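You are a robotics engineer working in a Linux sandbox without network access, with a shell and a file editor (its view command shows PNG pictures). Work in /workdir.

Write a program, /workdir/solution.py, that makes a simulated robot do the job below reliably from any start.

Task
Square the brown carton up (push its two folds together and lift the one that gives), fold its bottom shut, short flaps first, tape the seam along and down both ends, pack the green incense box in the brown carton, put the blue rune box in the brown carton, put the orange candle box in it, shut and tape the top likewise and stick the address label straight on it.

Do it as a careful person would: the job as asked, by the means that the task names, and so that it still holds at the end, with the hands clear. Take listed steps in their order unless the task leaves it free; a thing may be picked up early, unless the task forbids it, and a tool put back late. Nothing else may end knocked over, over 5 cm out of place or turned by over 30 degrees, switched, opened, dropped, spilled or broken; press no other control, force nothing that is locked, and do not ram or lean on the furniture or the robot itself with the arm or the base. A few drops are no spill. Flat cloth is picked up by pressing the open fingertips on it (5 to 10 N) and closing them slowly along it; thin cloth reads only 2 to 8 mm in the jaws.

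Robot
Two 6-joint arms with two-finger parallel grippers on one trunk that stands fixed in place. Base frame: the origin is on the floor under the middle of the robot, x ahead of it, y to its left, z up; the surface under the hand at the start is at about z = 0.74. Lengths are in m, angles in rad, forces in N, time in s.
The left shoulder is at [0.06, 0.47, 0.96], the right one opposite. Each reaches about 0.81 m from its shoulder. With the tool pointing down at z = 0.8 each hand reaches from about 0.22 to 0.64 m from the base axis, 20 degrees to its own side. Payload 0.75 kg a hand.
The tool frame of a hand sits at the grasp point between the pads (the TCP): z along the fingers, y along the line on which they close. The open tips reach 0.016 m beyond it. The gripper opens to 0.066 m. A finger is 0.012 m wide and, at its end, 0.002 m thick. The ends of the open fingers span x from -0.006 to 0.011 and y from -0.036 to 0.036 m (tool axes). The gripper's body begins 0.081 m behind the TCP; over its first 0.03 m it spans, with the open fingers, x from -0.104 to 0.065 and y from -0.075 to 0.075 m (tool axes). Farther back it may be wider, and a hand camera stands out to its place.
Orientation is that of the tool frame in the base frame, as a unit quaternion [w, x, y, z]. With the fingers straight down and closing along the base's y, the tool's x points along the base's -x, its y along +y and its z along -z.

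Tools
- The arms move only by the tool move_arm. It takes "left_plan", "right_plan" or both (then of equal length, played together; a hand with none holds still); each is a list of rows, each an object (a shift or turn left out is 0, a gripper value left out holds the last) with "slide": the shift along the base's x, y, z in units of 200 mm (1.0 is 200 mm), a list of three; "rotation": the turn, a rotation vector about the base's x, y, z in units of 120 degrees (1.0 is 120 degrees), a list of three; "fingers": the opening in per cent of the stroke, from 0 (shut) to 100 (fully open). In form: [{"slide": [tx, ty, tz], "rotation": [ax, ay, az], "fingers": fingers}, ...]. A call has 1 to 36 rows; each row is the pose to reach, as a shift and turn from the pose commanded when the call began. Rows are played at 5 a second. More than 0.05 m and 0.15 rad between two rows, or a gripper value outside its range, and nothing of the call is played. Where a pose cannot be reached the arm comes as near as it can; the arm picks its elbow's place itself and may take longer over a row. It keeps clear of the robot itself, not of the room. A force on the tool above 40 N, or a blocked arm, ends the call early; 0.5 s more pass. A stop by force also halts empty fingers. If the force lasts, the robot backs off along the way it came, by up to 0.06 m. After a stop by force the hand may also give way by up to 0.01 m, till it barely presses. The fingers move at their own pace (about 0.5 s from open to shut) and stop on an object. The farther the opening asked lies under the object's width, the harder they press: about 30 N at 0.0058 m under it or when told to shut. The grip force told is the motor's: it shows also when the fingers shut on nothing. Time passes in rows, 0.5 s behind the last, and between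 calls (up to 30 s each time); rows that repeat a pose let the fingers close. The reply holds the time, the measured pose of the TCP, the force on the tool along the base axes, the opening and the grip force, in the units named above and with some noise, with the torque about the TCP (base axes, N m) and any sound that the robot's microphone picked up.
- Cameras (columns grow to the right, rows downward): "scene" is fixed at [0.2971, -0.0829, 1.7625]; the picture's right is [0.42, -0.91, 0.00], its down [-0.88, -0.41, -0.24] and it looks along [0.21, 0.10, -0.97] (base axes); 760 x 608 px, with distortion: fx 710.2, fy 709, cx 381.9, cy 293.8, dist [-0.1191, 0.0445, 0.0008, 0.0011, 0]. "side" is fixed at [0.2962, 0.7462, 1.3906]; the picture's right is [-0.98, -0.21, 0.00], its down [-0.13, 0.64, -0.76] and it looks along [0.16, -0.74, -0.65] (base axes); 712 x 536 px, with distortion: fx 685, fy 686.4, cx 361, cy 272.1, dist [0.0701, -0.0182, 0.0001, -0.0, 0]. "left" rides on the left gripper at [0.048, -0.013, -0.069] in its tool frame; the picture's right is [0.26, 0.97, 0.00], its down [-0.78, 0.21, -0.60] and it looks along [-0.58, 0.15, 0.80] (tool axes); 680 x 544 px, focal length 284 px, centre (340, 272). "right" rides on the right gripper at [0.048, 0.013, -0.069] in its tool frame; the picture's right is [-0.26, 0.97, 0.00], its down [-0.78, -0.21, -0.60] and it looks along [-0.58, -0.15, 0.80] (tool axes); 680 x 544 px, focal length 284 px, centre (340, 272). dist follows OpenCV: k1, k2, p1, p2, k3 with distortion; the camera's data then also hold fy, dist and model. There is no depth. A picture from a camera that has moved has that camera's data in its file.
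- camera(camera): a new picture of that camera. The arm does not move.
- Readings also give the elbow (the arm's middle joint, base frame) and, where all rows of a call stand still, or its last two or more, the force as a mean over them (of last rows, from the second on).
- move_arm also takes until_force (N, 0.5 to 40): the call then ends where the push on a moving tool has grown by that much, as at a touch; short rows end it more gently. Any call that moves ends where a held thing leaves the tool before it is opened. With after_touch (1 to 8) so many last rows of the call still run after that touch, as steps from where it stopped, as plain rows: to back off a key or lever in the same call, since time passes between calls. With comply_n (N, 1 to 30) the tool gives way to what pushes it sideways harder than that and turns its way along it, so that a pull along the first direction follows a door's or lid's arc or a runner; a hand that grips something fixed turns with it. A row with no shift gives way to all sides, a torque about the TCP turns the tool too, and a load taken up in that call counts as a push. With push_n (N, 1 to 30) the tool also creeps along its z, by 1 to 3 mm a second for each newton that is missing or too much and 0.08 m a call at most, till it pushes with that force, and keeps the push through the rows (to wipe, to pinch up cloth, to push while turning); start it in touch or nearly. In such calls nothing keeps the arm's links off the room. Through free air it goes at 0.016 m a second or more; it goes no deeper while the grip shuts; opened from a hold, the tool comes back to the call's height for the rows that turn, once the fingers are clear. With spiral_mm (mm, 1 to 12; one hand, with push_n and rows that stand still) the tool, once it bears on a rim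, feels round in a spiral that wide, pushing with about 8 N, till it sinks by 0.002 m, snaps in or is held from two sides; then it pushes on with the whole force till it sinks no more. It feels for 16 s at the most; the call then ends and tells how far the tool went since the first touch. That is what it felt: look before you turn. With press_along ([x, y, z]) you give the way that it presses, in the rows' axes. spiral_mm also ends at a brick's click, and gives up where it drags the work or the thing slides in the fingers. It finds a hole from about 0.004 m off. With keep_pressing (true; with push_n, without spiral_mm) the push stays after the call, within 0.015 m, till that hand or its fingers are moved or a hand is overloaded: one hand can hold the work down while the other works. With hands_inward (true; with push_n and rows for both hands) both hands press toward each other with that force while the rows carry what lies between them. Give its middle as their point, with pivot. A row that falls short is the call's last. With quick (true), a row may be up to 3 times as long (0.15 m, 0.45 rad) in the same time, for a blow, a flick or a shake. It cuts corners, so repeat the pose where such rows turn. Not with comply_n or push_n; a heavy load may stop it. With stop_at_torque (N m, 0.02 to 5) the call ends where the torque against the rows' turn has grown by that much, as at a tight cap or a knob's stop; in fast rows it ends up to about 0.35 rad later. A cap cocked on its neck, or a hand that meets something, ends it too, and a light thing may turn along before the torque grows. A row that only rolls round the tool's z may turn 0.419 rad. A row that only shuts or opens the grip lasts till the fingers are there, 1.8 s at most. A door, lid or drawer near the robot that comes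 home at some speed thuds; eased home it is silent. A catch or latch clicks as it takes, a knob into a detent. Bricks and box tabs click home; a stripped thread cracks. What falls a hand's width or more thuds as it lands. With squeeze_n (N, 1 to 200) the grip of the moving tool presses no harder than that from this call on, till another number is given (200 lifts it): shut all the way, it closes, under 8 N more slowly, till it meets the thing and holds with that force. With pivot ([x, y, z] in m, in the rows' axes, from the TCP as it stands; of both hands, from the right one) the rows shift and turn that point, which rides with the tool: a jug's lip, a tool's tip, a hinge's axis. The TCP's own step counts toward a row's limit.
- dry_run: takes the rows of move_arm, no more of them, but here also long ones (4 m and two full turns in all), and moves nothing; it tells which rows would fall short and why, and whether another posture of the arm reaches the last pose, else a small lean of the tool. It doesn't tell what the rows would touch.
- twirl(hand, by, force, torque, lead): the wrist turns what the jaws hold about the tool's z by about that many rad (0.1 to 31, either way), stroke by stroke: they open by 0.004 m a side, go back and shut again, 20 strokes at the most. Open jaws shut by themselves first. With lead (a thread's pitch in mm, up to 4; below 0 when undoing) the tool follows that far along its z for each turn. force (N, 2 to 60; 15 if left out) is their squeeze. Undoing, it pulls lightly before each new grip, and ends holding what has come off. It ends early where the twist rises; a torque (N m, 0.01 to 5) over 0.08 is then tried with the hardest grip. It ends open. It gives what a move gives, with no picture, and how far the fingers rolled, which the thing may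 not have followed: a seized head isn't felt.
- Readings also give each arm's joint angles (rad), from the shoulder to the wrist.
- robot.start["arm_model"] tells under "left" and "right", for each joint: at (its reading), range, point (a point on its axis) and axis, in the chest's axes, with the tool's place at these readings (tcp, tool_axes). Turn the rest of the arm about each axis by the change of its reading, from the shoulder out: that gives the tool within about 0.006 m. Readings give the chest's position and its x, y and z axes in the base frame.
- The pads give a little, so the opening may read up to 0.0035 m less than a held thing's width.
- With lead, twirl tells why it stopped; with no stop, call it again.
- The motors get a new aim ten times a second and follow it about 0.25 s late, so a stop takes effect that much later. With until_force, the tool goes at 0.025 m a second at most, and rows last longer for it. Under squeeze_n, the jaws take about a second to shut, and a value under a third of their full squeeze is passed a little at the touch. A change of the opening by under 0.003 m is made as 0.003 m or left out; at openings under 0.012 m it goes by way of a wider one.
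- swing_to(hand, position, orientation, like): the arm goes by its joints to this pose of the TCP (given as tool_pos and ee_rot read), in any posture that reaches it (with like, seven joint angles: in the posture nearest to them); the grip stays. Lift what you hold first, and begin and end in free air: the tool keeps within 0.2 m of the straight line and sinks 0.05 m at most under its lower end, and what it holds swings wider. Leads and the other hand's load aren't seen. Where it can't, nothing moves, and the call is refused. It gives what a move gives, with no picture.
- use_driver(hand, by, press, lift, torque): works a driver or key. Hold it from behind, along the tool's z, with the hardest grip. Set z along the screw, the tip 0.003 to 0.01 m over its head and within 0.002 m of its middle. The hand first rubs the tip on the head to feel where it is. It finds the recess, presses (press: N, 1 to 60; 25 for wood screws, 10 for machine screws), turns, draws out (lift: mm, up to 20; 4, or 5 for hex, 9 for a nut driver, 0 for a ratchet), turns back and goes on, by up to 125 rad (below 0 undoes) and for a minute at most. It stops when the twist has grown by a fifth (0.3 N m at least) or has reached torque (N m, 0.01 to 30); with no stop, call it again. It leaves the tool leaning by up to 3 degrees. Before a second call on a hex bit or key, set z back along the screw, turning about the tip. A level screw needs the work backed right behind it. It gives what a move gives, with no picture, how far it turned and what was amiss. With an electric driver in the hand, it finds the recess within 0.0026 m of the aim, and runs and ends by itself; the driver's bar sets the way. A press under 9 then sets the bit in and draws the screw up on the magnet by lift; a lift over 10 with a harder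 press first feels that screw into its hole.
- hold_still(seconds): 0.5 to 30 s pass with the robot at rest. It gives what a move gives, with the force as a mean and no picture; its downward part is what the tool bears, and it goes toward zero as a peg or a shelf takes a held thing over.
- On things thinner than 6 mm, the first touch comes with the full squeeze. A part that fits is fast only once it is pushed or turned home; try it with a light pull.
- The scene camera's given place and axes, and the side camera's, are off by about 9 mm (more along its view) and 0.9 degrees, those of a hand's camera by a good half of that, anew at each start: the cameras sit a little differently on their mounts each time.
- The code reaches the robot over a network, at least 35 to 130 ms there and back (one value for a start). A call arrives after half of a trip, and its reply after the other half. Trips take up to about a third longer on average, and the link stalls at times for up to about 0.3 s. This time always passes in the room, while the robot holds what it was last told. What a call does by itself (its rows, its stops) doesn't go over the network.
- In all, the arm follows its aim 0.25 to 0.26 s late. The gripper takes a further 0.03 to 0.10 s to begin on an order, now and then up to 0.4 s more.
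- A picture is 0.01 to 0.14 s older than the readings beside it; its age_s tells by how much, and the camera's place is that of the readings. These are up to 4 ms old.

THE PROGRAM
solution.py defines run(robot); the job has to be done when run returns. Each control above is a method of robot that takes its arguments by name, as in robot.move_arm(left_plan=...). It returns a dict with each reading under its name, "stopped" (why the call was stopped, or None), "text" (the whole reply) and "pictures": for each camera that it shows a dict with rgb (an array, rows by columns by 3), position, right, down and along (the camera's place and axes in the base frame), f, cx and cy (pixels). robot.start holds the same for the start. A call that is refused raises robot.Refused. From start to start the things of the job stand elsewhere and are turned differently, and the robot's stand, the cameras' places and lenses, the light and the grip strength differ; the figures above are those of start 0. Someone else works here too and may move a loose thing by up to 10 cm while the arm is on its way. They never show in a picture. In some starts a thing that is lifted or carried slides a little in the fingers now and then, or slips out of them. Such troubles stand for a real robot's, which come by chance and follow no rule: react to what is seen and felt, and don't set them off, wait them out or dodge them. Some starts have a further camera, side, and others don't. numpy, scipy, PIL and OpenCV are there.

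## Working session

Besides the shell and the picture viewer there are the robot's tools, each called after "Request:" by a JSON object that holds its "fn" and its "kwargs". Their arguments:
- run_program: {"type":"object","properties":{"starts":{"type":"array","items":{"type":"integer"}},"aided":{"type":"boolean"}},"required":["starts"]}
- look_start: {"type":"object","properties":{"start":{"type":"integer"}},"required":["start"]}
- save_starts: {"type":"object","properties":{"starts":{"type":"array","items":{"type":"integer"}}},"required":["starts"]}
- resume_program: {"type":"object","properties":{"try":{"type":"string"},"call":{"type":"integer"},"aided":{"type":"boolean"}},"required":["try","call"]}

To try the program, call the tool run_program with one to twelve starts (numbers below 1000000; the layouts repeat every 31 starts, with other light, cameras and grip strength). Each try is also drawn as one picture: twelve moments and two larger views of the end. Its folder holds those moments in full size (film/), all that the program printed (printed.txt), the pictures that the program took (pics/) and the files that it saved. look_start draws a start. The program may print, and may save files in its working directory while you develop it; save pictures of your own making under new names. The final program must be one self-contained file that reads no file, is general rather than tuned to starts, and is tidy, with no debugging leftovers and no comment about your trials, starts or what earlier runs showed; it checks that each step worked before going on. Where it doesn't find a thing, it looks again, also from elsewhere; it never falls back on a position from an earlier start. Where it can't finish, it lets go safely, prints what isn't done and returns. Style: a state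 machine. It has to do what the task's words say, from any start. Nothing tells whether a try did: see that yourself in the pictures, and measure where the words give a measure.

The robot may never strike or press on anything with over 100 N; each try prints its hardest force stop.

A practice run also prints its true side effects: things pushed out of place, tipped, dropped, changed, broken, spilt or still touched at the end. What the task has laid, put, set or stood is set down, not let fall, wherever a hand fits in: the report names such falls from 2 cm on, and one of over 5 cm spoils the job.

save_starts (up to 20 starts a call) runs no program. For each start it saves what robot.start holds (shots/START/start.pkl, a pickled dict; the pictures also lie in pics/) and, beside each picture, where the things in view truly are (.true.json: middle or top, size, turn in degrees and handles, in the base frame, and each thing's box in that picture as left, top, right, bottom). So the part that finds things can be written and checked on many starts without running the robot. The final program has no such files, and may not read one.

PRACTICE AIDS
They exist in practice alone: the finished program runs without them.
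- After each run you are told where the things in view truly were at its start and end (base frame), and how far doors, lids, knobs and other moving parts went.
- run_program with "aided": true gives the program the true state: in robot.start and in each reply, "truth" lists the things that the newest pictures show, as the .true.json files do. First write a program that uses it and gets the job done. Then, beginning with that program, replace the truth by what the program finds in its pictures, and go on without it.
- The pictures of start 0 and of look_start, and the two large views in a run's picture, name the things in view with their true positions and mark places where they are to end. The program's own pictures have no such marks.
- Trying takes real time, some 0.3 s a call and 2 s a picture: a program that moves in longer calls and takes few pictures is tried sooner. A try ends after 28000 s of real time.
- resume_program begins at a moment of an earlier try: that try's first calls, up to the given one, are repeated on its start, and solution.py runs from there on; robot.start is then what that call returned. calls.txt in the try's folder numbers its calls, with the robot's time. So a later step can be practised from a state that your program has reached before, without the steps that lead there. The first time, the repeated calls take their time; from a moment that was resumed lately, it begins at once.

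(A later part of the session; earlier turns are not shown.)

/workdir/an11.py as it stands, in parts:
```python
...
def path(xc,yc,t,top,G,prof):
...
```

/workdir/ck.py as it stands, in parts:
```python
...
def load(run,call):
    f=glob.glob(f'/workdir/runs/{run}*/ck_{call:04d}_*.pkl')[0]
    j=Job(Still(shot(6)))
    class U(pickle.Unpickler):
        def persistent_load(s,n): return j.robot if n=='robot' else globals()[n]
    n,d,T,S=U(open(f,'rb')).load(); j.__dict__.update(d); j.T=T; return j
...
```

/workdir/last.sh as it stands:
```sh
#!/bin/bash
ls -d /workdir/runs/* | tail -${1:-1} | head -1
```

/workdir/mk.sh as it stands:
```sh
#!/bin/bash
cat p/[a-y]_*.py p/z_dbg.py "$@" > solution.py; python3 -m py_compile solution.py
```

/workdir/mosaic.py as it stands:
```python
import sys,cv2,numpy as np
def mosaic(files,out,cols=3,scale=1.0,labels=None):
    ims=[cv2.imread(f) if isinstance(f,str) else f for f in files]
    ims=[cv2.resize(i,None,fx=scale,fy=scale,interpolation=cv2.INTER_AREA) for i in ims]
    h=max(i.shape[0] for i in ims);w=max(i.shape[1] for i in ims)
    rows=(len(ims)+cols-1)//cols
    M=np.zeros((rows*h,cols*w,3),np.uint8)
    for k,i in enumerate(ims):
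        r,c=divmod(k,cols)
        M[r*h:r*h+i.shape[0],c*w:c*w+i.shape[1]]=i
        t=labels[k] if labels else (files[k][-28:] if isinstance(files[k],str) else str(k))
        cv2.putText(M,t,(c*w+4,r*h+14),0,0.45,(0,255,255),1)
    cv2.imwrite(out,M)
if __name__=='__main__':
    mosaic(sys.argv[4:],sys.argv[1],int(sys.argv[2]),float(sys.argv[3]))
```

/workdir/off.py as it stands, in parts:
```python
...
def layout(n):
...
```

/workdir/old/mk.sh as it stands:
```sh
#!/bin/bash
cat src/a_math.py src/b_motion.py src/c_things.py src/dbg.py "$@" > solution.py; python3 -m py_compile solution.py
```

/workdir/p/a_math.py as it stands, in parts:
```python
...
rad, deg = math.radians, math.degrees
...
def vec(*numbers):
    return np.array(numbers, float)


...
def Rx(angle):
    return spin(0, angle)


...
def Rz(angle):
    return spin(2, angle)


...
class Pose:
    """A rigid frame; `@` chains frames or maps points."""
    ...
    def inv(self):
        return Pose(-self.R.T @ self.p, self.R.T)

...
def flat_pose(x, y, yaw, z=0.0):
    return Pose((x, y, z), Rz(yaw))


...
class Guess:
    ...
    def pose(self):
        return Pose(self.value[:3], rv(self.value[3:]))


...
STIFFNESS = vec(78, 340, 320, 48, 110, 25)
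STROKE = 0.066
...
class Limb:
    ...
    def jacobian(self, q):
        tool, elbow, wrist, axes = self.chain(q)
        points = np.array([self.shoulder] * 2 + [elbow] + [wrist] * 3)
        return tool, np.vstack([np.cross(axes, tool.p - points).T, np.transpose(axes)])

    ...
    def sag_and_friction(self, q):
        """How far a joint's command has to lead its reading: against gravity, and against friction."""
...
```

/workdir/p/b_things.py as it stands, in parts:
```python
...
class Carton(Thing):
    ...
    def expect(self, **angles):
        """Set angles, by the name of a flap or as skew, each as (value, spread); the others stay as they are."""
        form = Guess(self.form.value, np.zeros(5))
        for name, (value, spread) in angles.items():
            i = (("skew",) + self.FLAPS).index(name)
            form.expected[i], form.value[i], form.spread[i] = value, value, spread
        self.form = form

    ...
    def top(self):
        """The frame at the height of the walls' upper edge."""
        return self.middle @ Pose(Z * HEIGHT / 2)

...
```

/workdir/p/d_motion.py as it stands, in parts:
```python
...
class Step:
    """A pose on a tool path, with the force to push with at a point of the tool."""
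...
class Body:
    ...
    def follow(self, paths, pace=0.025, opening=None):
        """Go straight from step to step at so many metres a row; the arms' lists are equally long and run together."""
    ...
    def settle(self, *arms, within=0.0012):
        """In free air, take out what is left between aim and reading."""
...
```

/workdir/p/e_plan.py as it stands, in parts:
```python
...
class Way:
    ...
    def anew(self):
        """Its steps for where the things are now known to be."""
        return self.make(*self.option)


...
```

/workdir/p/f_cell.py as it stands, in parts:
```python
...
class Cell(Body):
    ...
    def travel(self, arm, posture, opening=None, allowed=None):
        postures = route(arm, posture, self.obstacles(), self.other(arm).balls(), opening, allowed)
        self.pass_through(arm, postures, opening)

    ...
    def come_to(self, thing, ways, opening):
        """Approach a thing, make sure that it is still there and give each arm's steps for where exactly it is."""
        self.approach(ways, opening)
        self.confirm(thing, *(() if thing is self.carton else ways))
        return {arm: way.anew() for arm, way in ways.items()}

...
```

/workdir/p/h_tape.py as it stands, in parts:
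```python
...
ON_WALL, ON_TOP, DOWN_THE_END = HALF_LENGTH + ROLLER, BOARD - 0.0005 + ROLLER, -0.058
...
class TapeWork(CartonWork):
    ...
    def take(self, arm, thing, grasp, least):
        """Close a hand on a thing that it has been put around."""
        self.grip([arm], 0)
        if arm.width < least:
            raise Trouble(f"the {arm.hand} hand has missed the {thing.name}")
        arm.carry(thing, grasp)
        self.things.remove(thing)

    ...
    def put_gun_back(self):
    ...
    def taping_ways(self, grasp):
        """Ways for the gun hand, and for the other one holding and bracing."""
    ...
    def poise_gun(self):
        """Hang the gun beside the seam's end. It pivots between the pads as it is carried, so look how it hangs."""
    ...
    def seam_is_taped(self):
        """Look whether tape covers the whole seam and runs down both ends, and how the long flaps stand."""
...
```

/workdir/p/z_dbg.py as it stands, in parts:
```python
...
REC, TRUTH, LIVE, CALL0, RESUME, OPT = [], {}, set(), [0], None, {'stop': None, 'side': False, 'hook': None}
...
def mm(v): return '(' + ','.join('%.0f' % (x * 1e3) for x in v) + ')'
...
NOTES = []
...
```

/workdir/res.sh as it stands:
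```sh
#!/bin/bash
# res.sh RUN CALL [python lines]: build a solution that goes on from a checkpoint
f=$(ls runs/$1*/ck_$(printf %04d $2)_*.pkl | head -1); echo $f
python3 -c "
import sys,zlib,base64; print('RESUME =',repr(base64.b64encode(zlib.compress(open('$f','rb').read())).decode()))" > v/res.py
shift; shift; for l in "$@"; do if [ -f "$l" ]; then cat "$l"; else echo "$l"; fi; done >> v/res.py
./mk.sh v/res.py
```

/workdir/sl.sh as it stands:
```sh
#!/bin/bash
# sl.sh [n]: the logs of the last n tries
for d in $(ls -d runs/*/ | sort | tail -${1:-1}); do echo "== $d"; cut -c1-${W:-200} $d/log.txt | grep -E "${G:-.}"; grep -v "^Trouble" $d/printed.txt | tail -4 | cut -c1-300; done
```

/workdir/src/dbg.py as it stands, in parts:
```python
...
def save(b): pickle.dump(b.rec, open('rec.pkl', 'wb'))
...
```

```bash
cd /workdir; W=230 ./sl.sh 1; cat runs/074_start42/printed.txt | tail -5 | cut -c1-200
```

```text
== runs/074_start42/
240 INSPECT ####################... M (435,-61,866) h152 87 90 90 90 90 | T d(-0,7,0) dh0.7 tilt0 88 90 90 90 90 / 0 -0 -0 1
247 TURN cf0.76 w0.87 M (427,-3,866) h93 87 90 90 90 90 | T d(-2,7,0) dh1.2 tilt0 88 90 90 90 90 / 0 -0 -0 1
262 TIP_OVER cf0.80 w0.85 M (469,3,818) h90 87 -0 -7 0 -3 | T d(-1,12,-0) dh-0.4 tilt0 88 0 -0 1 -0 / 90 90 90 90
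281 STAND cf0.61 w0.92 M (440,-14,793) h88 91 -7 -10 -0 2 | T d(-0,8,0) dh0.7 tilt0 88 -8 -9 1 -0 / 90 90 90 90
307 SPREAD cf0.91 w0.92 M (442,-21,793) h85 91 -7 -10 -40 -34 | T d(-1,8,1) dh0.7 tilt0 88 -8 -9 -40 -35 / 90 90 90 90
320 SPREAD cf0.84 w0.90 M (441,-24,793) h85 91 -41 -43 -40 -34 | T d(-0,7,1) dh1.0 tilt0 88 -41 -43 -40 -35 / 90 90 90 90
334 PICK cf1.00 M (441,-24,793) h85 91 -41 -43 -40 -34 | T d(-0,7,1) dh0.9 tilt0 88 -41 -43 -40 -35 / 90 90 90 90
346 STOW cf0.86 w0.91 M (435,-18,793) h87 91 -41 -43 -40 -35 | T d(0,8,1) dh0.9 tilt0 88 -41 -42 -40 -35 / 90 90 90 90
364 PICK cf1.00 M (435,-18,793) h87 91 -41 -43 -40 -35 | T d(0,8,1) dh0.9 tilt0 88 -41 -42 -40 -35 / 90 90 90 90
377 STOW cf0.80 w0.91 M (435,-18,793) h87 91 -41 -42 -40 -35 | T d(-0,7,1) dh0.8 tilt0 88 -41 -42 -40 -35 / 90 90 90 90
396 PICK cf1.00 M (435,-18,793) h87 91 -41 -42 -40 -35 | T d(-0,7,1) dh0.8 tilt0 88 -41 -42 -40 -35 / 90 90 90 90
408 STOW cf0.85 w0.89 M (435,-18,793) h87 91 -41 -43 -40 -34 | T d(0,7,1) dh0.9 tilt0 88 -41 -42 -40 -35 / 90 90 90 90
427 SHORT_FLAPS cf0.87 w0.87 M (439,-16,793) h86 91 63 64 -40 -34 | T d(-0,8,1) dh0.6 tilt0 88 62 65 -40 -35 / 90 90 90 90
442 LONG_FLAPS cf0.94 w0.87 M (428,-13,793) h91 91 78 78 48 53 | T d(-0,7,1) dh0.5 tilt0 88 89 88 47 53 / 90 90 90 90
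478 TURN cf0.90 w0.88 M (432,-57,793) h150 91 78 78 48 53 | T d(-1,6,1) dh1.0 tilt0 88 89 88 47 52 / 90 90 90 90
493 TAKE_GUN cf0.88 M (432,-57,793) h150 91 78 78 48 53 | T d(-1,6,1) dh1.1 tilt0 88 89 88 47 52 / 90 90 90 90
  #510 swing_to was refused: it found no way there; nothing moved
  #535 heard rip
  #536 heard snap, rip
  #537 heard rip, rip, rip
  #542 heard rip, rip, rip, rip, rip
  #545 heard snap
508 TAPE rg0.51/2(-6,0,-2) rg0.52/2(-3,-0,-2) cf0.91 M (432,-56,793) h150 91 90 90 90 90 | T d(3,-1,1) dh3.1 tilt0 88 90 90 90 90 / 90 90 90 90
547 PUT_GUN M (432,-56,793) h150 91 90 90 90 90 | T d(3,-1,1) dh3.1 tilt0 88 90 90 90 90 / 90 90 90 90
559 INSPECT ################....... M (429,-49,793) h147 91 90 90 90 90 | T d(-0,7,1) dh0.6 tilt0 88 90 90 90 90 / 90 90 90 90
566 LABEL cf0.88 cf0.64 M (428,-48,793) h148 91 90 90 90 90 | T d(-0,6,1) dh0.6 tilt0 88 90 90 90 90 / 90 90 90 90
calls 595 cpu 57
```

View /workdir/runs/074_start42/film.png

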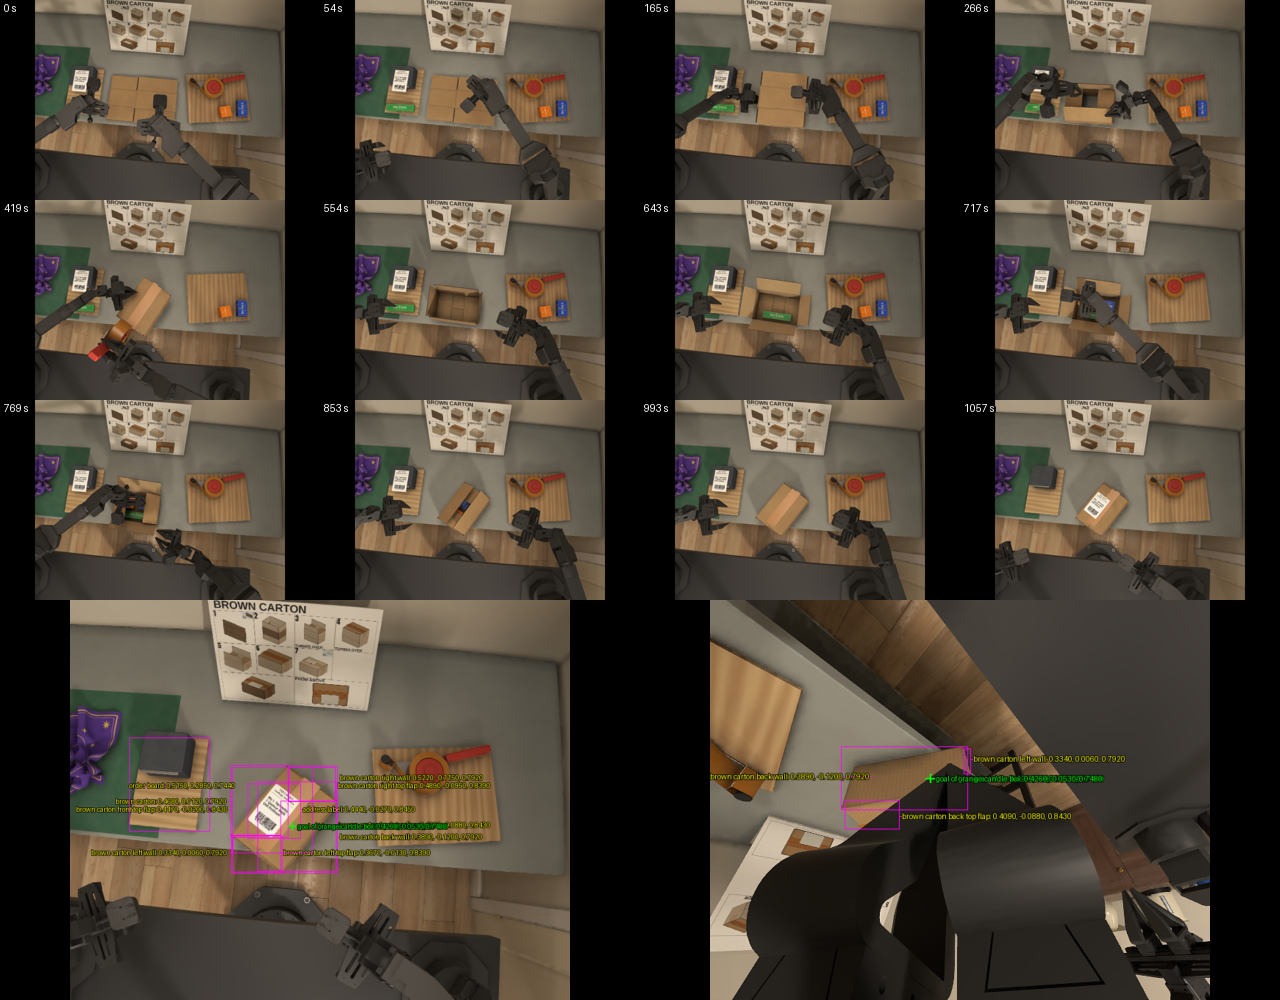

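```bash
cd /workdir; cat crop.py | head -20; cat show.sh; ls runs/074_start42/pics | tail -14 | tr '\n' ' '; ls runs/074_start42/film; python3 - <<'E'
from PIL import Image
im=Image.open('runs/074_start42/film/'+sorted(__import__('os').listdir('runs/074_start42/film'))[0]); print(im.size)
im.crop((270,0,560,170)).resize((1160,680),Image.LANCZOS).save('v/m.png')
E
```

```text
import sys,cv2,numpy as np,glob,subprocess,re
d=subprocess.check_output('./last.sh').decode().strip()
cam=sys.argv[1]; x0,y0,x1,y1=map(int,sys.argv[2].split(',')); cols=int(sys.argv[3]); sc=float(sys.argv[4]); sel=sys.argv[5] if len(sys.argv)>5 else '-12:'
fs=[f for f in sorted(glob.glob(d+f'/pics/*_{cam}.png')) if '/000_' not in f]
fs=eval(f'fs[{sel}]') if ':' in sel else [fs[int(i)] for i in sel.split(',')]
T=[]
for f in fs:
    im=cv2.imread(f)[y0:y1,x0:x1]; im=cv2.resize(im,None,fx=sc,fy=sc,interpolation=cv2.INTER_CUBIC if sc>1 else cv2.INTER_AREA); im=(255*(im/255.)**0.75).astype('u1')
    cv2.putText(im,f.split('/')[-1][:3],(3,14),0,0.5,(0,255,255),1); T.append(im)
cols=min(cols,len(T))
while len(T)%cols: T.append(T[0]*0)
cv2.imwrite('v/m.png',np.vstack([np.hstack(T[i:i+cols]) for i in range(0,len(T),cols)]))
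#!/bin/bash
# show.sh [cols] [scale] [grep]
d=$(./last.sh); cut -c1-220 $d/log.txt; cat $d/printed.txt | tail -8 | cut -c1-300
python3 mosaic.py v/m.png ${1:-4} ${2:-0.6} $(ls $d/pics/*.png | grep -v /000_ | grep -E "${3:-.}" | tail -${4:-12})
606_right.json 606_right.png 607_scene.json 607_scene.png 609_left.json 609_left.png 611_left.json 611_left.png 621_left.json 621_left.png 622_right.json 622_right.png 623_scene.json 623_scene.png 00_0s.png
01_54s.png
02_165s.png
03_266s.png
04_419s.png
05_554s.png
06_643s.png
07_717s.png
08_769s.png
09_853s.png
10_993s.png
11_1057s.png
(640, 400)
```

View /workdir/v/m.png

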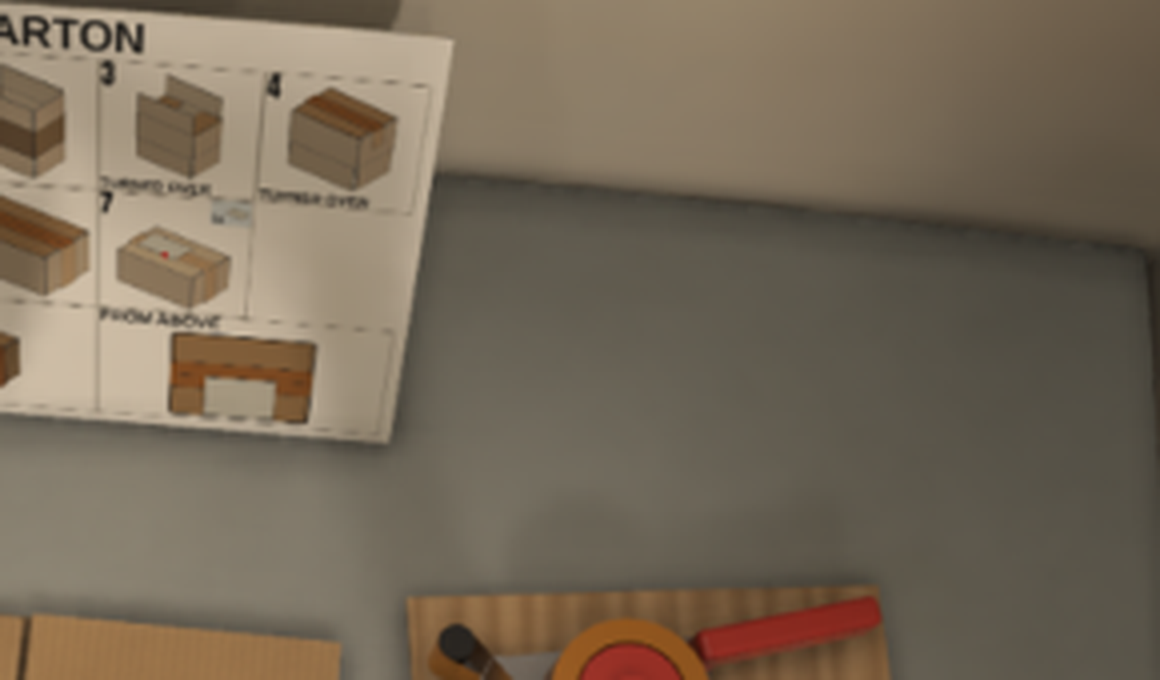

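```bash
cd /workdir; export OMP_NUM_THREADS=1 OPENBLAS_NUM_THREADS=1; cat > t13.py <<'E'
exec(open('/workdir/ck.py').read())
import sys
def trace(run,c0,a,b):
    j=load(run,c0); d=glob.glob(f'runs/{run}*')[0]; rec=pickle.load(open(d+'/rec.pkl','rb'))[1]
    base=min(int(os.path.basename(f)[3:7]) for f in glob.glob(d+'/ck_*.pkl'))
    for i in range(a,b+1):
        n,c,r=rec[i-1-base]
        if 'left_tool_pos' not in r: continue
        for x in j.arms: x.take(r)
        T={t['name']:t for t in r.get('truth',[])}; top=j.carton.top; U=top.inv()
        g=T.get('red tape gun'); cw=T.get('brown carton')
        s=f"{i} car{cw and mm(U@vec(*cw['centre']))} {cw and cw['yaw']} FR{np.round(top.R.T@r['right_wrist_force'])} w{r['right_gripper_width']*1e3:.1f} f{r['right_finger_force']:.0f} roller(read){mm((U@j.right.pose@j.right.grasp).p)}"
        if g:
            M=j.right.pose@j.right.grasp; dc,dh=U.R@(vec(*g['centre'])-M@vec(-0.141,0.05,0)),U.R@(vec(*g['handles'][0])-M@vec(-0.235,0.032,0))
            s+=f" true-read c{mm(dc)} h{mm(dh)} roller{mm(dc+(dc-dh)*1.5)}"
        print(s,r.get('heard') or '')
if __name__=='__main__': trace(sys.argv[1],*map(int,sys.argv[2:]))
E
python3 t13.py 073_start42 229 212 229; echo; python3 t13.py 074_start42 547 529 547
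```

```text
213 car(2,84,-51) -30.0 FR[-3. -4. -5.] w19.5 f26 roller(read)(-147,1,29) true-read c(-1,9,0) h(-1,9,-1) roller(-2,8,1) 
214 car(2,84,-51) -30.0 FR[-1. -1.  0.] w19.5 f26 roller(read)(-150,-1,-52) true-read c(0,10,0) h(-0,10,-0) roller(1,9,0) 
215 car(2,84,-51) -30.0 FR[-1. -2.  0.] w19.5 f26 roller(read)(-148,-0,-58) true-read c(0,10,0) h(-0,10,-0) roller(1,10,1) 
216 car(2,84,-51) -30.0 FR[-1. -1. -1.] w19.5 f26 roller(read)(-145,0,-59) true-read c(-0,9,0) h(-0,10,-0) roller(0,8,1) 
217 car(2,84,-51) -30.0 FR[ 4.  5. -4.] w19.5 f26 roller(read)(-143,1,-60) true-read c(1,9,1) h(-1,10,-0) roller(2,9,2) 
218 car(3,83,-50) -30.0 FR[ -4.   1. -11.] w20.0 f26 roller(read)(-117,1,-7) true-read c(-3,8,1) h(0,10,-0) roller(-9,6,2) 
219 car(2,84,-51) -30.0 FR[-1.  0.  6.] w19.5 f26 roller(read)(-103,0,14) true-read c(0,8,0) h(-1,10,-0) roller(2,4,1) rip
220 car(2,84,-51) -30.0 FR[-5. -6.  4.] w19.5 f26 roller(read)(-5,2,13) true-read c(0,7,1) h(-1,9,1) roller(1,5,2) rip, rip, rip
221 car(3,82,-51) -30.0 FR[-4. -6.  3.] w19.5 f26 roller(read)(-4,2,13) true-read c(0,8,2) h(-1,9,1) roller(2,6,2) 
222 car(2,83,-51) -30.0 FR[-3. -5.  3.] w19.5 f26 roller(read)(-3,3,12) true-read c(-0,7,2) h(-1,9,2) roller(0,5,2) 
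223 car(2,83,-51) -30.0 FR[-3. -4.  4.] w19.5 f26 roller(read)(-3,3,12) true-read c(0,7,2) h(-1,8,2) roller(2,6,3) 
224 car(2,83,-51) -30.0 FR[-3.  6.  2.] w20.3 f26 roller(read)(90,1,9) true-read c(-0,7,2) h(1,4,-3) roller(-2,10,9) rip, rip, rip, rip, rip
225 car(2,83,-51) -30.0 FR[ 1. -1.  0.] w19.5 f26 roller(read)(136,1,-5) true-read c(-0,6,-4) h(-1,4,-3) roller(1,10,-6) rip
226 car(0,84,-51) -29.0 FR[ 5. -2.  0.] w20.0 f26 roller(read)(119,0,-56) true-read c(1,9,-7) h(-1,4,-2) roller(5,17,-14) rip
227 car(0,84,-51) -29.0 FR[  1.  -1. -11.] w19.8 f25 roller(read)(167,2,-4) true-read c(2,5,-1) h(-1,6,0) roller(6,3,-3) 
228 car(0,84,-51) -29.0 FR[  0.  -1. -10.] w19.8 f26 roller(read)(167,2,43) true-read c(1,5,-1) h(-3,6,0) roller(8,3,-3) snap
229 car(0,84,-51) -29.0 FR[  1.  -1. -10.] w19.8 f26 roller(read)(167,2,44) true-read c(1,5,-1) h(-3,7,1) roller(6,2,-4) 

532 car(-3,-71,-52) -31.0 FR[-0. -1. -8.] w19.8 f26 roller(read)(-152,0,31) true-read c(-2,9,0) h(-3,9,-1) roller(-1,8,1) 
533 car(-3,-71,-52) -31.0 FR[-1. -1. -0.] w19.8 f26 roller(read)(-147,-2,-53) true-read c(-1,8,-0) h(-2,9,-0) roller(1,7,1) 
534 car(-3,-71,-52) -31.0 FR[-1. -2.  0.] w19.8 f26 roller(read)(-145,-1,-58) true-read c(-0,9,-0) h(-2,9,0) roller(2,8,-1) 
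535 car(-3,-71,-52) -31.0 FR[ -4.  -0. -10.] w20.5 f26 roller(read)(-118,-1,-5) true-read c(-5,8,1) h(-1,9,-0) roller(-12,5,2) rip
536 car(-3,-71,-52) -31.0 FR[-2. -3.  3.] w19.5 f26 roller(read)(-103,0,13) true-read c(-2,8,0) h(-3,9,-0) roller(-0,6,1) snap, rip
537 car(-3,-71,-52) -31.0 FR[-5. -7.  1.] w19.5 f26 roller(read)(-6,3,11) true-read c(-2,7,2) h(-3,9,2) roller(-1,4,3) rip, rip, rip
538 car(1,-76,-52) -33.0 FR[-3. -5.  1.] w19.5 f26 roller(read)(0,3,11) true-read c(-2,6,2) h(-3,8,1) roller(1,3,2) 
539 car(1,-76,-52) -33.0 FR[-3. -5.  2.] w19.5 f26 roller(read)(0,3,11) true-read c(-1,7,1) h(-3,7,1) roller(1,6,2) 
540 car(1,-76,-52) -33.0 FR[-2. -5.  2.] w19.5 f26 roller(read)(-0,3,11) true-read c(-2,6,1) h(-3,7,1) roller(-1,5,2) 
541 car(1,-76,-52) -33.0 FR[-2. -4.  2.] w19.5 f26 roller(read)(-0,3,11) true-read c(-1,7,2) h(-2,8,1) roller(0,5,2) 
542 car(1,-76,-52) -33.0 FR[-3.  6.  3.] w19.8 f26 roller(read)(100,1,11) true-read c(-0,6,2) h(0,4,1) roller(-2,9,3) rip, rip, rip, rip, rip
543 car(1,-76,-52) -33.0 FR[ 2. -2.  1.] w19.5 f26 roller(read)(134,-2,-7) true-read c(0,6,-1) h(-1,4,1) roller(1,10,-2) 
544 car(1,-76,-52) -33.0 FR[1. 7. 1.] w20.3 f26 roller(read)(119,-1,-57) true-read c(2,8,-4) h(-2,4,2) roller(8,14,-14) 
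545 car(1,-76,-52) -33.0 FR[  0.   0. -11.] w20.0 f26 roller(read)(169,1,16) true-read c(1,6,1) h(-4,5,2) roller(7,9,-2) snap
546 car(1,-76,-52) -33.0 FR[  1.  -1. -10.] w20.0 f26 roller(read)(169,2,43) true-read c(1,6,1) h(-3,5,2) roller(7,7,-1) 
547 car(1,-76,-52) -33.0 FR[  1.  -0. -10.] w20.0 f26 roller(read)(168,1,44) true-read c(0,6,1) h(-4,5,2) roller(6,7,-1) 
```

```bash
cd /workdir; cat > v/tx.py <<'E'
def est(arm):
    sag,fr=arm.sag_and_friction(arm.q); tool,J=arm.jacobian(arm.q); f,p=arm.load
    tau=(arm.asked-arm.read-sag-fr*arm.rub-arm.trim)*STIFFNESS-J.T@np.r_[f,np.cross(tool.R@p,f)]
    r=tool.R@arm.grasp.p; A=(J[:3]+np.cross(J[3:].T,r).T).T; w=1/(fr*STIFFNESS)
    return np.linalg.lstsq(A*w[:,None],tau*w,rcond=None)[0]
def tr(j,tag):
    r=REC[-1][2]; a=j.right; top=j.carton.top; U=top.inv(); g=TRUTH.get('red tape gun'); cw=TRUTH['brown carton']; M=a.pose@a.grasp
    dc,dh=U.R@(vec(*g['centre'])-M@vec(-0.141,0.05,0)),U.R@(vec(*g['handles'][0])-M@vec(-0.235,0.032,0))
    log(tag,f"car{mm(U@vec(*cw['centre']))}{cw['yaw']:.0f} F{np.round(U.R@est(a),1)} w{a.width*1e3:.1f} read{mm((U@M).p)} off{mm(dc+(dc-dh)*1.5)}",' '.join(j.heard)); j.heard.clear()
def start(j):
    left,right,carton=j.left,j.right,j.carton
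    j.poise_gun(); tape,hold,brace=j.taping_ways(right.grasp).values()
    holds=j.come_to(carton,{left:hold},STROKE)[left]; j.follow({left:holds[1:3]},0.006); carton.expect(**{n:(90,0) for n in carton.FLAPS})
    def at(x,z,slope=92,ahead=0.0,down=0.0):
        gun=carton.top@Pose((x,0,z),Rx(rad(-90))@Rz(rad(180-slope))); return Step(gun@right.grasp.inv(),carton.top.R@vec(ahead,0,-down),right.grasp.p)
    def go(tag,*steps,pace=0.007): j.follow({right:list(steps)},pace); tr(j,tag)
    return at,go,holds,brace
_l=log
def log(*a):
    if not (len(a)>1 and a[1]=='heard'): _l(*a)
E
cat > v/x.py <<'E'
def hook(j):
    at,go,holds,brace=start(j); left,right=j.left,j.right; S=98
    go('low',at(-ON_WALL-0.025,0.025,S),at(-ON_WALL-0.02,-0.058,S),pace=0.015); j.settle(right); tr(j,'settled')
    for f in (0,2,4,6,8,10,12): go(f'push{f}',at(-ON_WALL,-0.058,S,f))
    for z in (-0.045,-0.03,-0.015,0): go(f'climb{z}',at(-ON_WALL,z,S,12))
    go('ease',at(-ON_WALL,0.002,S,4),at(-ON_WALL,0.008,S,1.5)); go('up',at(-ON_WALL,0.022,S),at(-0.119,0.028),at(-0.106,0.028))
    go('land',at(-0.103,ON_TOP),at(-0.103,ON_TOP,92,0,8))
    for x in (-0.05,0): go('top',at(x-0.045,ON_TOP,92,0,10),at(x,ON_TOP,92,0,10))
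    j.follow({left:holds[3:]},opening=0); tr(j,'letgo'); j.travel(left,brace.postures[0],0); j.follow({left:brace.anew()[1:3]},0.008); tr(j,'brace')
    low=50
    go('top',at(0.054,ON_TOP,75,0,9)); go('top',at(0.108,ON_TOP,low+5,0,8)); go('edge',at(0.118,ON_TOP,low,0,2),at(0.132,0.014,low),at(0.139,0.002,low),at(0.136,-0.006,low))
    for f in (0,3,6,9,12): go(f'push{f}',at(ON_WALL,-0.008,low,-f))
    for z in (-0.02,-0.033,-0.046,-0.058): go(f'desc{z}',at(ON_WALL,z,low,-12))
    go('ease',at(ON_WALL,-0.058,low,0))
    for x in (0.02,0.04,0.06,0.08): go(f'out{x}',at(ON_WALL+x,-0.058+x/2,low))
    go('up',at(ON_WALL+0.06,0.03,low)); go('up',at(ON_WALL+0.045,0.06,70))
    j.follow({left:brace.anew()[3:]},0.01); j.put_gun_back(); j.seam_is_taped(); log(*NOTES)
OPT['hook']=hook
E
./res.sh 074_start42 508 v/tx.py v/x.py; sed -n '506,510p' runs/074_start42/calls.txt
```

```text
runs/074_start42/ck_0508_TAPE.pkl
506 872.7 s move_arm
507 877.6 s move_arm
508 880.2 s move_arm
509 883.5 s move_arm
510 884.6 s swing_to
```

Request:
{"fn": "resume_program", "kwargs": {"try": "074_start42", "call": 508, "aided": true}}

```text
start 42: the program ran to its end; ended at 1016 s after 91 calls; force stops 0; side effects: none; picture: runs/075_start42/film.png
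truly, at the start (base frame, m): brown carton middle [0.492, 0.033, 0.742], turned -91.0 degrees; green incense box middle [0.415, 0.285, 0.762], turned -87.0 degrees; brown carton inside top [0.447, 0.034, 0.818], turned -91.0 degrees; blue rune box middle [0.485, -0.582, 0.765], turned 2.0 degrees; orange candle box middle [0.458, -0.484, 0.774], turned 13.0 degrees; address label middle [0.55, 0.285, 0.824], turned -90.0 degrees; brown carton left bottom flap middle [0.407, 0.07, 0.748], turned to 0.0 degrees (shut 90.0, open 0.0); brown carton front bottom flap middle [0.403, 0.035, 0.742], turned to 0.0 degrees (shut 90.0, open 0.0); brown carton left wall middle [0.492, 0.069, 0.748], turned to 2.0 degrees (shut 90.0, open 0.0); order board middle [0.515, 0.285, 0.744], turned -90.0 degrees; brown carton left top flap middle [0.577, 0.068, 0.748], turned to 0.0 degrees (shut 90.0, open 0.0); label feeder middle [0.576, 0.285, 0.786], turned -90.0 degrees; brown carton back bottom flap middle [0.401, -0.115, 0.751], turned to 0.0 degrees (shut 90.0, open 0.0); brown carton front top flap middle [0.58, 0.032, 0.742], turned to 0.0 degrees (shut 90.0, open 0.0); brown carton back wall middle [0.49, -0.116, 0.751], turned to 178.0 degrees (shut 90.0, open 0.0); brown carton back top flap middle [0.579, -0.118, 0.751], turned to 0.0 degrees (shut 90.0, open 0.0)
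truly, at the end (base frame, m): brown carton middle [0.471, 0.004, 0.792], turned -31.0 degrees; green incense box middle [0.416, -0.095, 0.76], turned -32.0 degrees; blue rune box middle [0.484, -0.063, 0.763], turned 150.0 degrees; orange candle box middle [0.406, -0.018, 0.772], turned -121.0 degrees; address label middle [0.55, 0.285, 0.824], turned -90.0 degrees; brown carton right top flap middle [0.496, -0.102, 0.839], turned to 89.9 degrees (shut 90.0, open 0.0); brown carton right wall middle [0.53, -0.121, 0.792], turned to 88.0 degrees (shut 90.0, open 0.0); brown carton back top flap middle [0.416, -0.098, 0.843], turned to 90.1 degrees (shut 90.0, open 0.0); brown carton back wall middle [0.396, -0.131, 0.792], turned to 92.0 degrees (shut 90.0, open 0.0); brown carton left top flap middle [0.371, -0.025, 0.839], turned to 89.9 degrees (shut 90.0, open 0.0); brown carton front top flap middle [0.451, -0.029, 0.843], turned to 90.2 degrees (shut 90.0, open 0.0); red tape gun middle [0.61, -0.444, 0.778], turned 108.0 degrees; brown carton left wall middle [0.337, -0.007, 0.792], turned to 88.0 degrees (shut 90.0, open 0.0); brown carton back bottom flap middle [0.416, -0.098, 0.742], turned to 90.0 degrees (shut 90.0, open 0.0); tape gun board middle [0.54, -0.454, 0.744], turned 7.0 degrees; brown carton front bottom flap middle [0.451, -0.029, 0.742], turned to 90.0 degrees (shut 90.0, open 0.0)
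truly, parts that move: brown carton left bottom flap turns from 90 (shut) to 0 (open) degrees: 0 at the start, 0 to 89.9 on the way, 89.7 at the end; brown carton front bottom flap turns from 90 (shut) to 0 (open) degrees: 0 at the start, 0 to 90.2 on the way, 90 at the end; brown carton left wall turns from 90 (shut) to 0 (open) degrees: 2 at the start, 2 to 88 on the way, 88 at the end; brown carton left top flap turns from 90 (shut) to 0 (open) degrees: 0 at the start, -41 to 90.1 on the way, 89.9 at the end; brown carton back bottom flap turns from 90 (shut) to 0 (open) degrees: 0 at the start, 0 to 90.2 on the way, 90 at the end; brown carton front top flap turns from 90 (shut) to 0 (open) degrees: 0 at the start, -64.3 to 90.3 on the way, 90.2 at the end; brown carton back wall turns from 90 (shut) to 0 (open) degrees: 178 at the start, 92 to 178 on the way, 92 at the end; brown carton back top flap turns from 90 (shut) to 0 (open) degrees: 0 at the start, -40.1 to 90.3 on the way, 90.1 at the end
```

```bash
cd /workdir; ./sl.sh 1
```

```text
== runs/075_start42/
  #510 swing_to was refused: it found no way there; nothing moved
low car(-3,-72,-52)-31 F[-0.  -0.2  0.9] w19.5 read(-148,-1,-54) off(2,10,-0) rip rip, rip, rip rip, rip, rip, rip, rip rip rip snap
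settled car(-3,-72,-52)-31 F[ 0.2  0.4 -0.9] w19.5 read(-145,-0,-58) off(-1,10,-1) 
push0 car(-3,-72,-52)-31 F[ 0.9 -0.4 -2.7] w19.5 read(-130,0,-62) off(1,10,-1) 
push2 car(-3,-72,-52)-31 F[ 3.6  1.8 -1.7] w19.8 read(-130,1,-61) off(-2,8,-0) 
push4 car(-3,-72,-52)-31 F[ 4.5  0.7 -2. ] w20.0 read(-126,0,-60) off(-6,7,-1) rip
push6 car(-3,-72,-52)-31 F[ 5.   1.1 -1.4] w20.8 read(-116,-1,-60) off(-16,8,2) 
push8 car(-3,-72,-52)-31 F[ 5.8  3.  -0.7] w21.3 read(-107,-4,-59) off(-22,6,2) 
push10 car(-3,-72,-52)-31 F[ 5.8  1.4 -1.6] w22.4 read(-99,-6,-58) off(-33,7,2) 
push12 car(-3,-72,-52)-31 F[ 5.5 -0.1 -1.6] w23.4 read(-89,-8,-58) off(-42,5,4) 
climb-0.045 car(-3,-72,-52)-31 F[ 4.2 -3.6 -2.7] w23.9 read(-85,-6,-48) off(-45,3,3) 
climb-0.03 car(-3,-72,-52)-31 F[ 4.2 -2.  -0.8] w23.9 read(-85,-7,-33) off(-45,3,4) rip, snap, rip
climb-0.015 car(-3,-72,-52)-31 F[ 4.5 -0.5 -0.7] w23.9 read(-84,-8,-17) off(-47,3,4) rip
climb0 car(-3,-72,-52)-31 F[ 4.2 -1.5 -1.1] w23.9 read(-83,-8,-2) off(-50,2,4) rip
ease car(-3,-72,-52)-31 F[-0.5 -1.4 -1.6] w20.5 read(-115,-0,4) off(-14,-3,-4) 
up car(-3,-72,-52)-31 F[-0.6 -1.2 -1.4] w19.5 read(-104,1,24) off(-4,-7,-5) 
land car(-3,-72,-52)-31 F[  1.1   2.6 -11.7] w19.2 read(-103,-2,20) off(-2,-5,-5) rip
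top car(-3,-72,-52)-31 F[ 0.1 -3.  -9.1] w19.2 read(-55,2,19) off(-2,-5,-5) rip, rip
top car(-3,-71,-52)-31 F[ 0.2 -3.9 -9.1] w19.2 read(-6,1,18) off(-1,-6,-5) rip
letgo car(-3,-71,-52)-31 F[ 0.2 -3.5 -9.1] w19.2 read(-6,1,18) off(-2,-6,-4) 
brace car(-3,-72,-52)-31 F[ 0.3 -1.4 -7.3] w19.2 read(-5,1,18) off(0,-5,-5) 
top car(-3,-71,-52)-31 F[  0.4   0.2 -11.3] w19.2 read(52,-1,18) off(-1,-5,-3) rip, rip, rip
top car(-3,-71,-52)-31 F[ 0.  -3.2 -9.8] w19.5 read(106,2,15) off(-4,-3,-2) rip, rip, rip
edge car(-3,-71,-52)-31 F[-0.2 -1.3 -3.1] w19.2 read(135,-1,-5) off(-3,-3,-2) 
push0 car(-3,-71,-52)-31 F[-0.6 -1.  -2.8] w19.2 read(126,1,-11) off(-3,-3,-4) 
push3 car(-3,-71,-52)-31 F[-2.7  5.4  0.5] w19.5 read(124,1,-11) off(-1,-2,-7) 
push6 car(-3,-72,-52)-31 F[-3.6  5.4  0.4] w20.3 read(114,1,-9) off(4,2,-16) 
push9 car(-3,-72,-52)-31 F[-3.9  3.2 -1.3] w21.8 read(100,2,-6) off(15,3,-28) rip
push12 car(-3,-72,-52)-31 F[-6.3  4.8 -2.1] w22.4 read(97,0,-4) off(17,4,-32) snap
desc-0.02 car(-3,-72,-52)-31 F[-6.4 -3.1 -6.4] w23.7 read(93,1,-11) off(25,2,-42) 
desc-0.033 car(-3,-72,-52)-31 F[-6.1 -1.2 -5.8] w23.7 read(92,1,-25) off(26,2,-42) 
desc-0.046 car(-3,-72,-52)-31 F[-6.6  0.9 -8.2] w23.7 read(94,-3,-30) off(26,5,-41) 
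desc-0.058 car(-3,-72,-52)-31 F[ -8.2  -3.1 -10.8] w23.7 read(99,-3,-39) off(25,4,-43) 
ease car(-3,-72,-52)-31 F[ 1.   3.6 -0.5] w22.1 read(120,1,-58) off(18,2,-31) 
out0.02 car(-3,-72,-52)-31 F[-0.5  0.1 -2.9] w20.3 read(146,2,-51) off(6,2,-21) 
out0.04 car(-3,-72,-52)-31 F[-0.3  3.  -0.7] w20.3 read(164,1,-41) off(5,1,-19) 
out0.06 car(-3,-72,-52)-31 F[-0.6  0.9 -2.7] w20.3 read(186,1,-31) off(7,2,-18) 
out0.08 car(-3,-72,-52)-31 F[-0.4 -2.2 -3.7] w20.3 read(205,3,-20) off(6,3,-19) 
up car(-3,-72,-52)-31 F[ 0.2  1.4 -1.8] w20.3 read(181,2,25) off(4,1,-19) 
up car(-3,-72,-52)-31 F[ 0.1  2.9 -0.3] w19.5 read(169,1,56) off(4,-0,-12) 
  #579 swing_to was refused: it found no way there; nothing moved
rg0.51/1(-5,-1,-1) rg0.51/2(-3,-0,-0) cf0.89 #######################
calls 599 cpu 3
```

```bash
cd /workdir; export OMP_NUM_THREADS=1 OPENBLAS_NUM_THREADS=1; ./mk.sh; cat core.py | cut -c1-200 | head -30; python3 - <<'E'
exec(open('/workdir/off.py').read().split("if __name__")[0])
for n in range(31):
    e,x,y,yaw,ok,T,_=layout(n); g=flat_pose(*T['tape gun']); gp=g@vec(-0.185,0.032,0); f=T['label feeder']
    print(n,'edge %.2f leaf %.2f,%.2f,%.0f'%(e,x,y,deg(yaw)),'grip %.2f,%.2f yaw %.0f'%(gp[0],gp[1],deg(g.yaw)),'feeder %.2f,%.2f,%.0f'%(f[0],f[1],deg(f[2])))
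E
```

```text
"""offline loader of the program's parts"""
import glob,json,pickle,sys,os,time
for _f in sorted(glob.glob('/workdir/p/[a-y]_*.py')): exec(compile(open(_f).read(),_f,'exec'))
from mosaic import mosaic
np.set_printoptions(precision=4, suppress=True, linewidth=170)
class Still:
    class Refused(Exception): pass
    def __init__(s,start): s.start=start
def shot(n): return pickle.load(open(f'/workdir/shots/{n}/start.pkl','rb'))
def truth(s):
    th={}
    for f in glob.glob(f'/workdir/shots/{s}/pics/*.true.json'):
        for t in json.load(open(f))['things']: th[t['name']]=t
    return th
def draw(view,things,scale=1,reach=2,others=None):
    im=np.clip(view.rgb[...,::-1],0,255); im=(255*(im/255.)**0.8).astype('u1').copy()
    im=cv2.resize(im,None,fx=scale,fy=scale,interpolation=cv2.INTER_CUBIC)
    for t in things:
        o=Outline(view,t,solids_of(others or things,t)).match(reach)
        for p,c,r in zip(o.pixels,o.clarity,o.rim):
            cv2.circle(im,tuple(np.int32((p+0.5)*scale*8-4)),8,((0,255,0) if r else (255,255,0)) if c>0.5 else (0,0,255),-1,shift=3)
    return im
def pic(f):
    d=json.load(open(f[:-4]+'.json')); d['rgb']=cv2.imread(f)[...,::-1].copy()
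    for k in('position','right','down','along','dist'):
        if k in d: d[k]=np.array(d[k],float)
    return d
def replay(d,cls=None,upto=10**9):
    start,rec=pickle.load(open(d+'/rec.pkl','rb'))[:2]; start=dict(start,pictures={c:pic(f'{d}/pics/000_{c}.png') for c in('left','right','scene')})
    b=(cls or Cell)(Still(start)); views=[]; files=[f for f in sorted(glob.glob(d+'/pics/*.png'),key=lambda f:int(f.split('/')[-1].split('_')[0])) if '/000_' not in f]; T={t['name']:t for t in start.g
0 edge 0.33 leaf 0.75,-0.01,0 grip 0.48,-0.50 yaw -9 feeder 0.52,0.38,87
1 edge 0.24 leaf 0.62,-0.01,-0 grip 0.55,-0.33 yaw -159 feeder 0.53,0.39,84
2 edge 0.30 leaf 0.74,0.00,-0 grip 0.61,-0.50 yaw 89 feeder 0.52,0.38,1
3 edge 0.36 leaf 0.74,0.12,0 grip 0.65,-0.43 yaw 116 feeder 0.54,0.33,-10
4 edge 0.25 leaf 0.65,0.02,-1 grip 0.47,-0.57 yaw 25 feeder 0.50,0.28,4
5 edge 0.33 leaf 0.70,0.15,10 grip 0.58,-0.24 yaw -151 feeder 0.55,0.39,0
6 edge 0.30 leaf 0.73,-0.02,-1 grip 0.54,-0.53 yaw 26 feeder 0.62,0.32,9
7 edge 0.30 leaf 0.70,0.09,4 grip 0.54,-0.32 yaw -150 feeder 0.47,0.33,171
8 edge 0.29 leaf 0.65,0.16,-4 grip 0.52,-0.49 yaw 10 feeder 0.50,0.34,0
9 edge 0.30 leaf 0.70,-0.02,4 grip 0.53,-0.34 yaw -175 feeder 0.54,0.36,88
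10 edge 0.26 leaf 0.66,-0.06,4 grip 0.50,-0.49 yaw 100 feeder 0.51,0.31,16
11 edge 0.34 leaf 0.77,-0.03,-0 grip 0.63,-0.48 yaw 107 feeder 0.55,0.28,0
12 edge 0.28 leaf 0.66,0.08,-6 grip 0.51,-0.31 yaw -164 feeder 0.42,0.28,-92
13 edge 0.32 leaf 0.74,-0.01,-0 grip 0.54,-0.32 yaw -153 feeder 0.42,0.32,-87
14 edge 0.23 leaf 0.63,0.09,-1 grip 0.53,-0.33 yaw 177 feeder 0.49,0.33,-1
15 edge 0.25 leaf 0.68,-0.06,0 grip 0.38,-0.41 yaw -68 feeder 0.53,0.28,-95
16 edge 0.18 leaf 0.60,0.08,0 grip 0.50,-0.29 yaw -178 feeder 0.33,0.45,94
17 edge 0.26 leaf 0.65,-0.03,4 grip 0.47,-0.52 yaw 17 feeder 0.37,0.36,85
18 edge 0.30 leaf 0.65,0.01,5 grip 0.50,-0.48 yaw 17 feeder 0.49,0.31,-5
19 edge 0.34 leaf 0.77,-0.01,1 grip 0.52,-0.46 yaw 12 feeder 0.53,0.33,162
20 edge 0.24 leaf 0.66,-0.05,1 grip 0.40,-0.47 yaw -61 feeder 0.48,0.32,6
21 edge 0.30 leaf 0.63,-0.06,2 grip 0.47,-0.53 yaw 13 feeder 0.46,0.29,178
22 edge 0.24 leaf 0.65,-0.04,-7 grip 0.35,-0.37 yaw -84 feeder 0.49,0.30,-23
23 edge 0.30 leaf 0.74,-0.11,-0 grip 0.44,-0.55 yaw -67 feeder 0.55,0.26,-4
24 edge 0.30 leaf 0.68,0.11,-5 grip 0.53,-0.47 yaw 7 feeder 0.45,0.34,174
25 edge 0.29 leaf 0.73,-0.03,-1 grip 0.47,-0.52 yaw -12 feeder 0.50,0.28,0
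26 edge 0.29 leaf 0.62,0.02,-4 grip 0.63,-0.33 yaw 172 feeder 0.58,0.39,11
27 edge 0.22 leaf 0.65,0.05,7 grip 0.60,-0.49 yaw 85 feeder 0.47,0.38,77
28 edge 0.20 leaf 0.63,-0.01,3 grip 0.47,-0.52 yaw 100 feeder 0.44,0.33,-1
29 edge 0.30 leaf 0.69,0.13,3 grip 0.57,-0.45 yaw 86 feeder 0.50,0.34,0
30 edge 0.29 leaf 0.71,-0.01,0 grip 0.56,-0.36 yaw -156 feeder 0.42,0.32,-87
```

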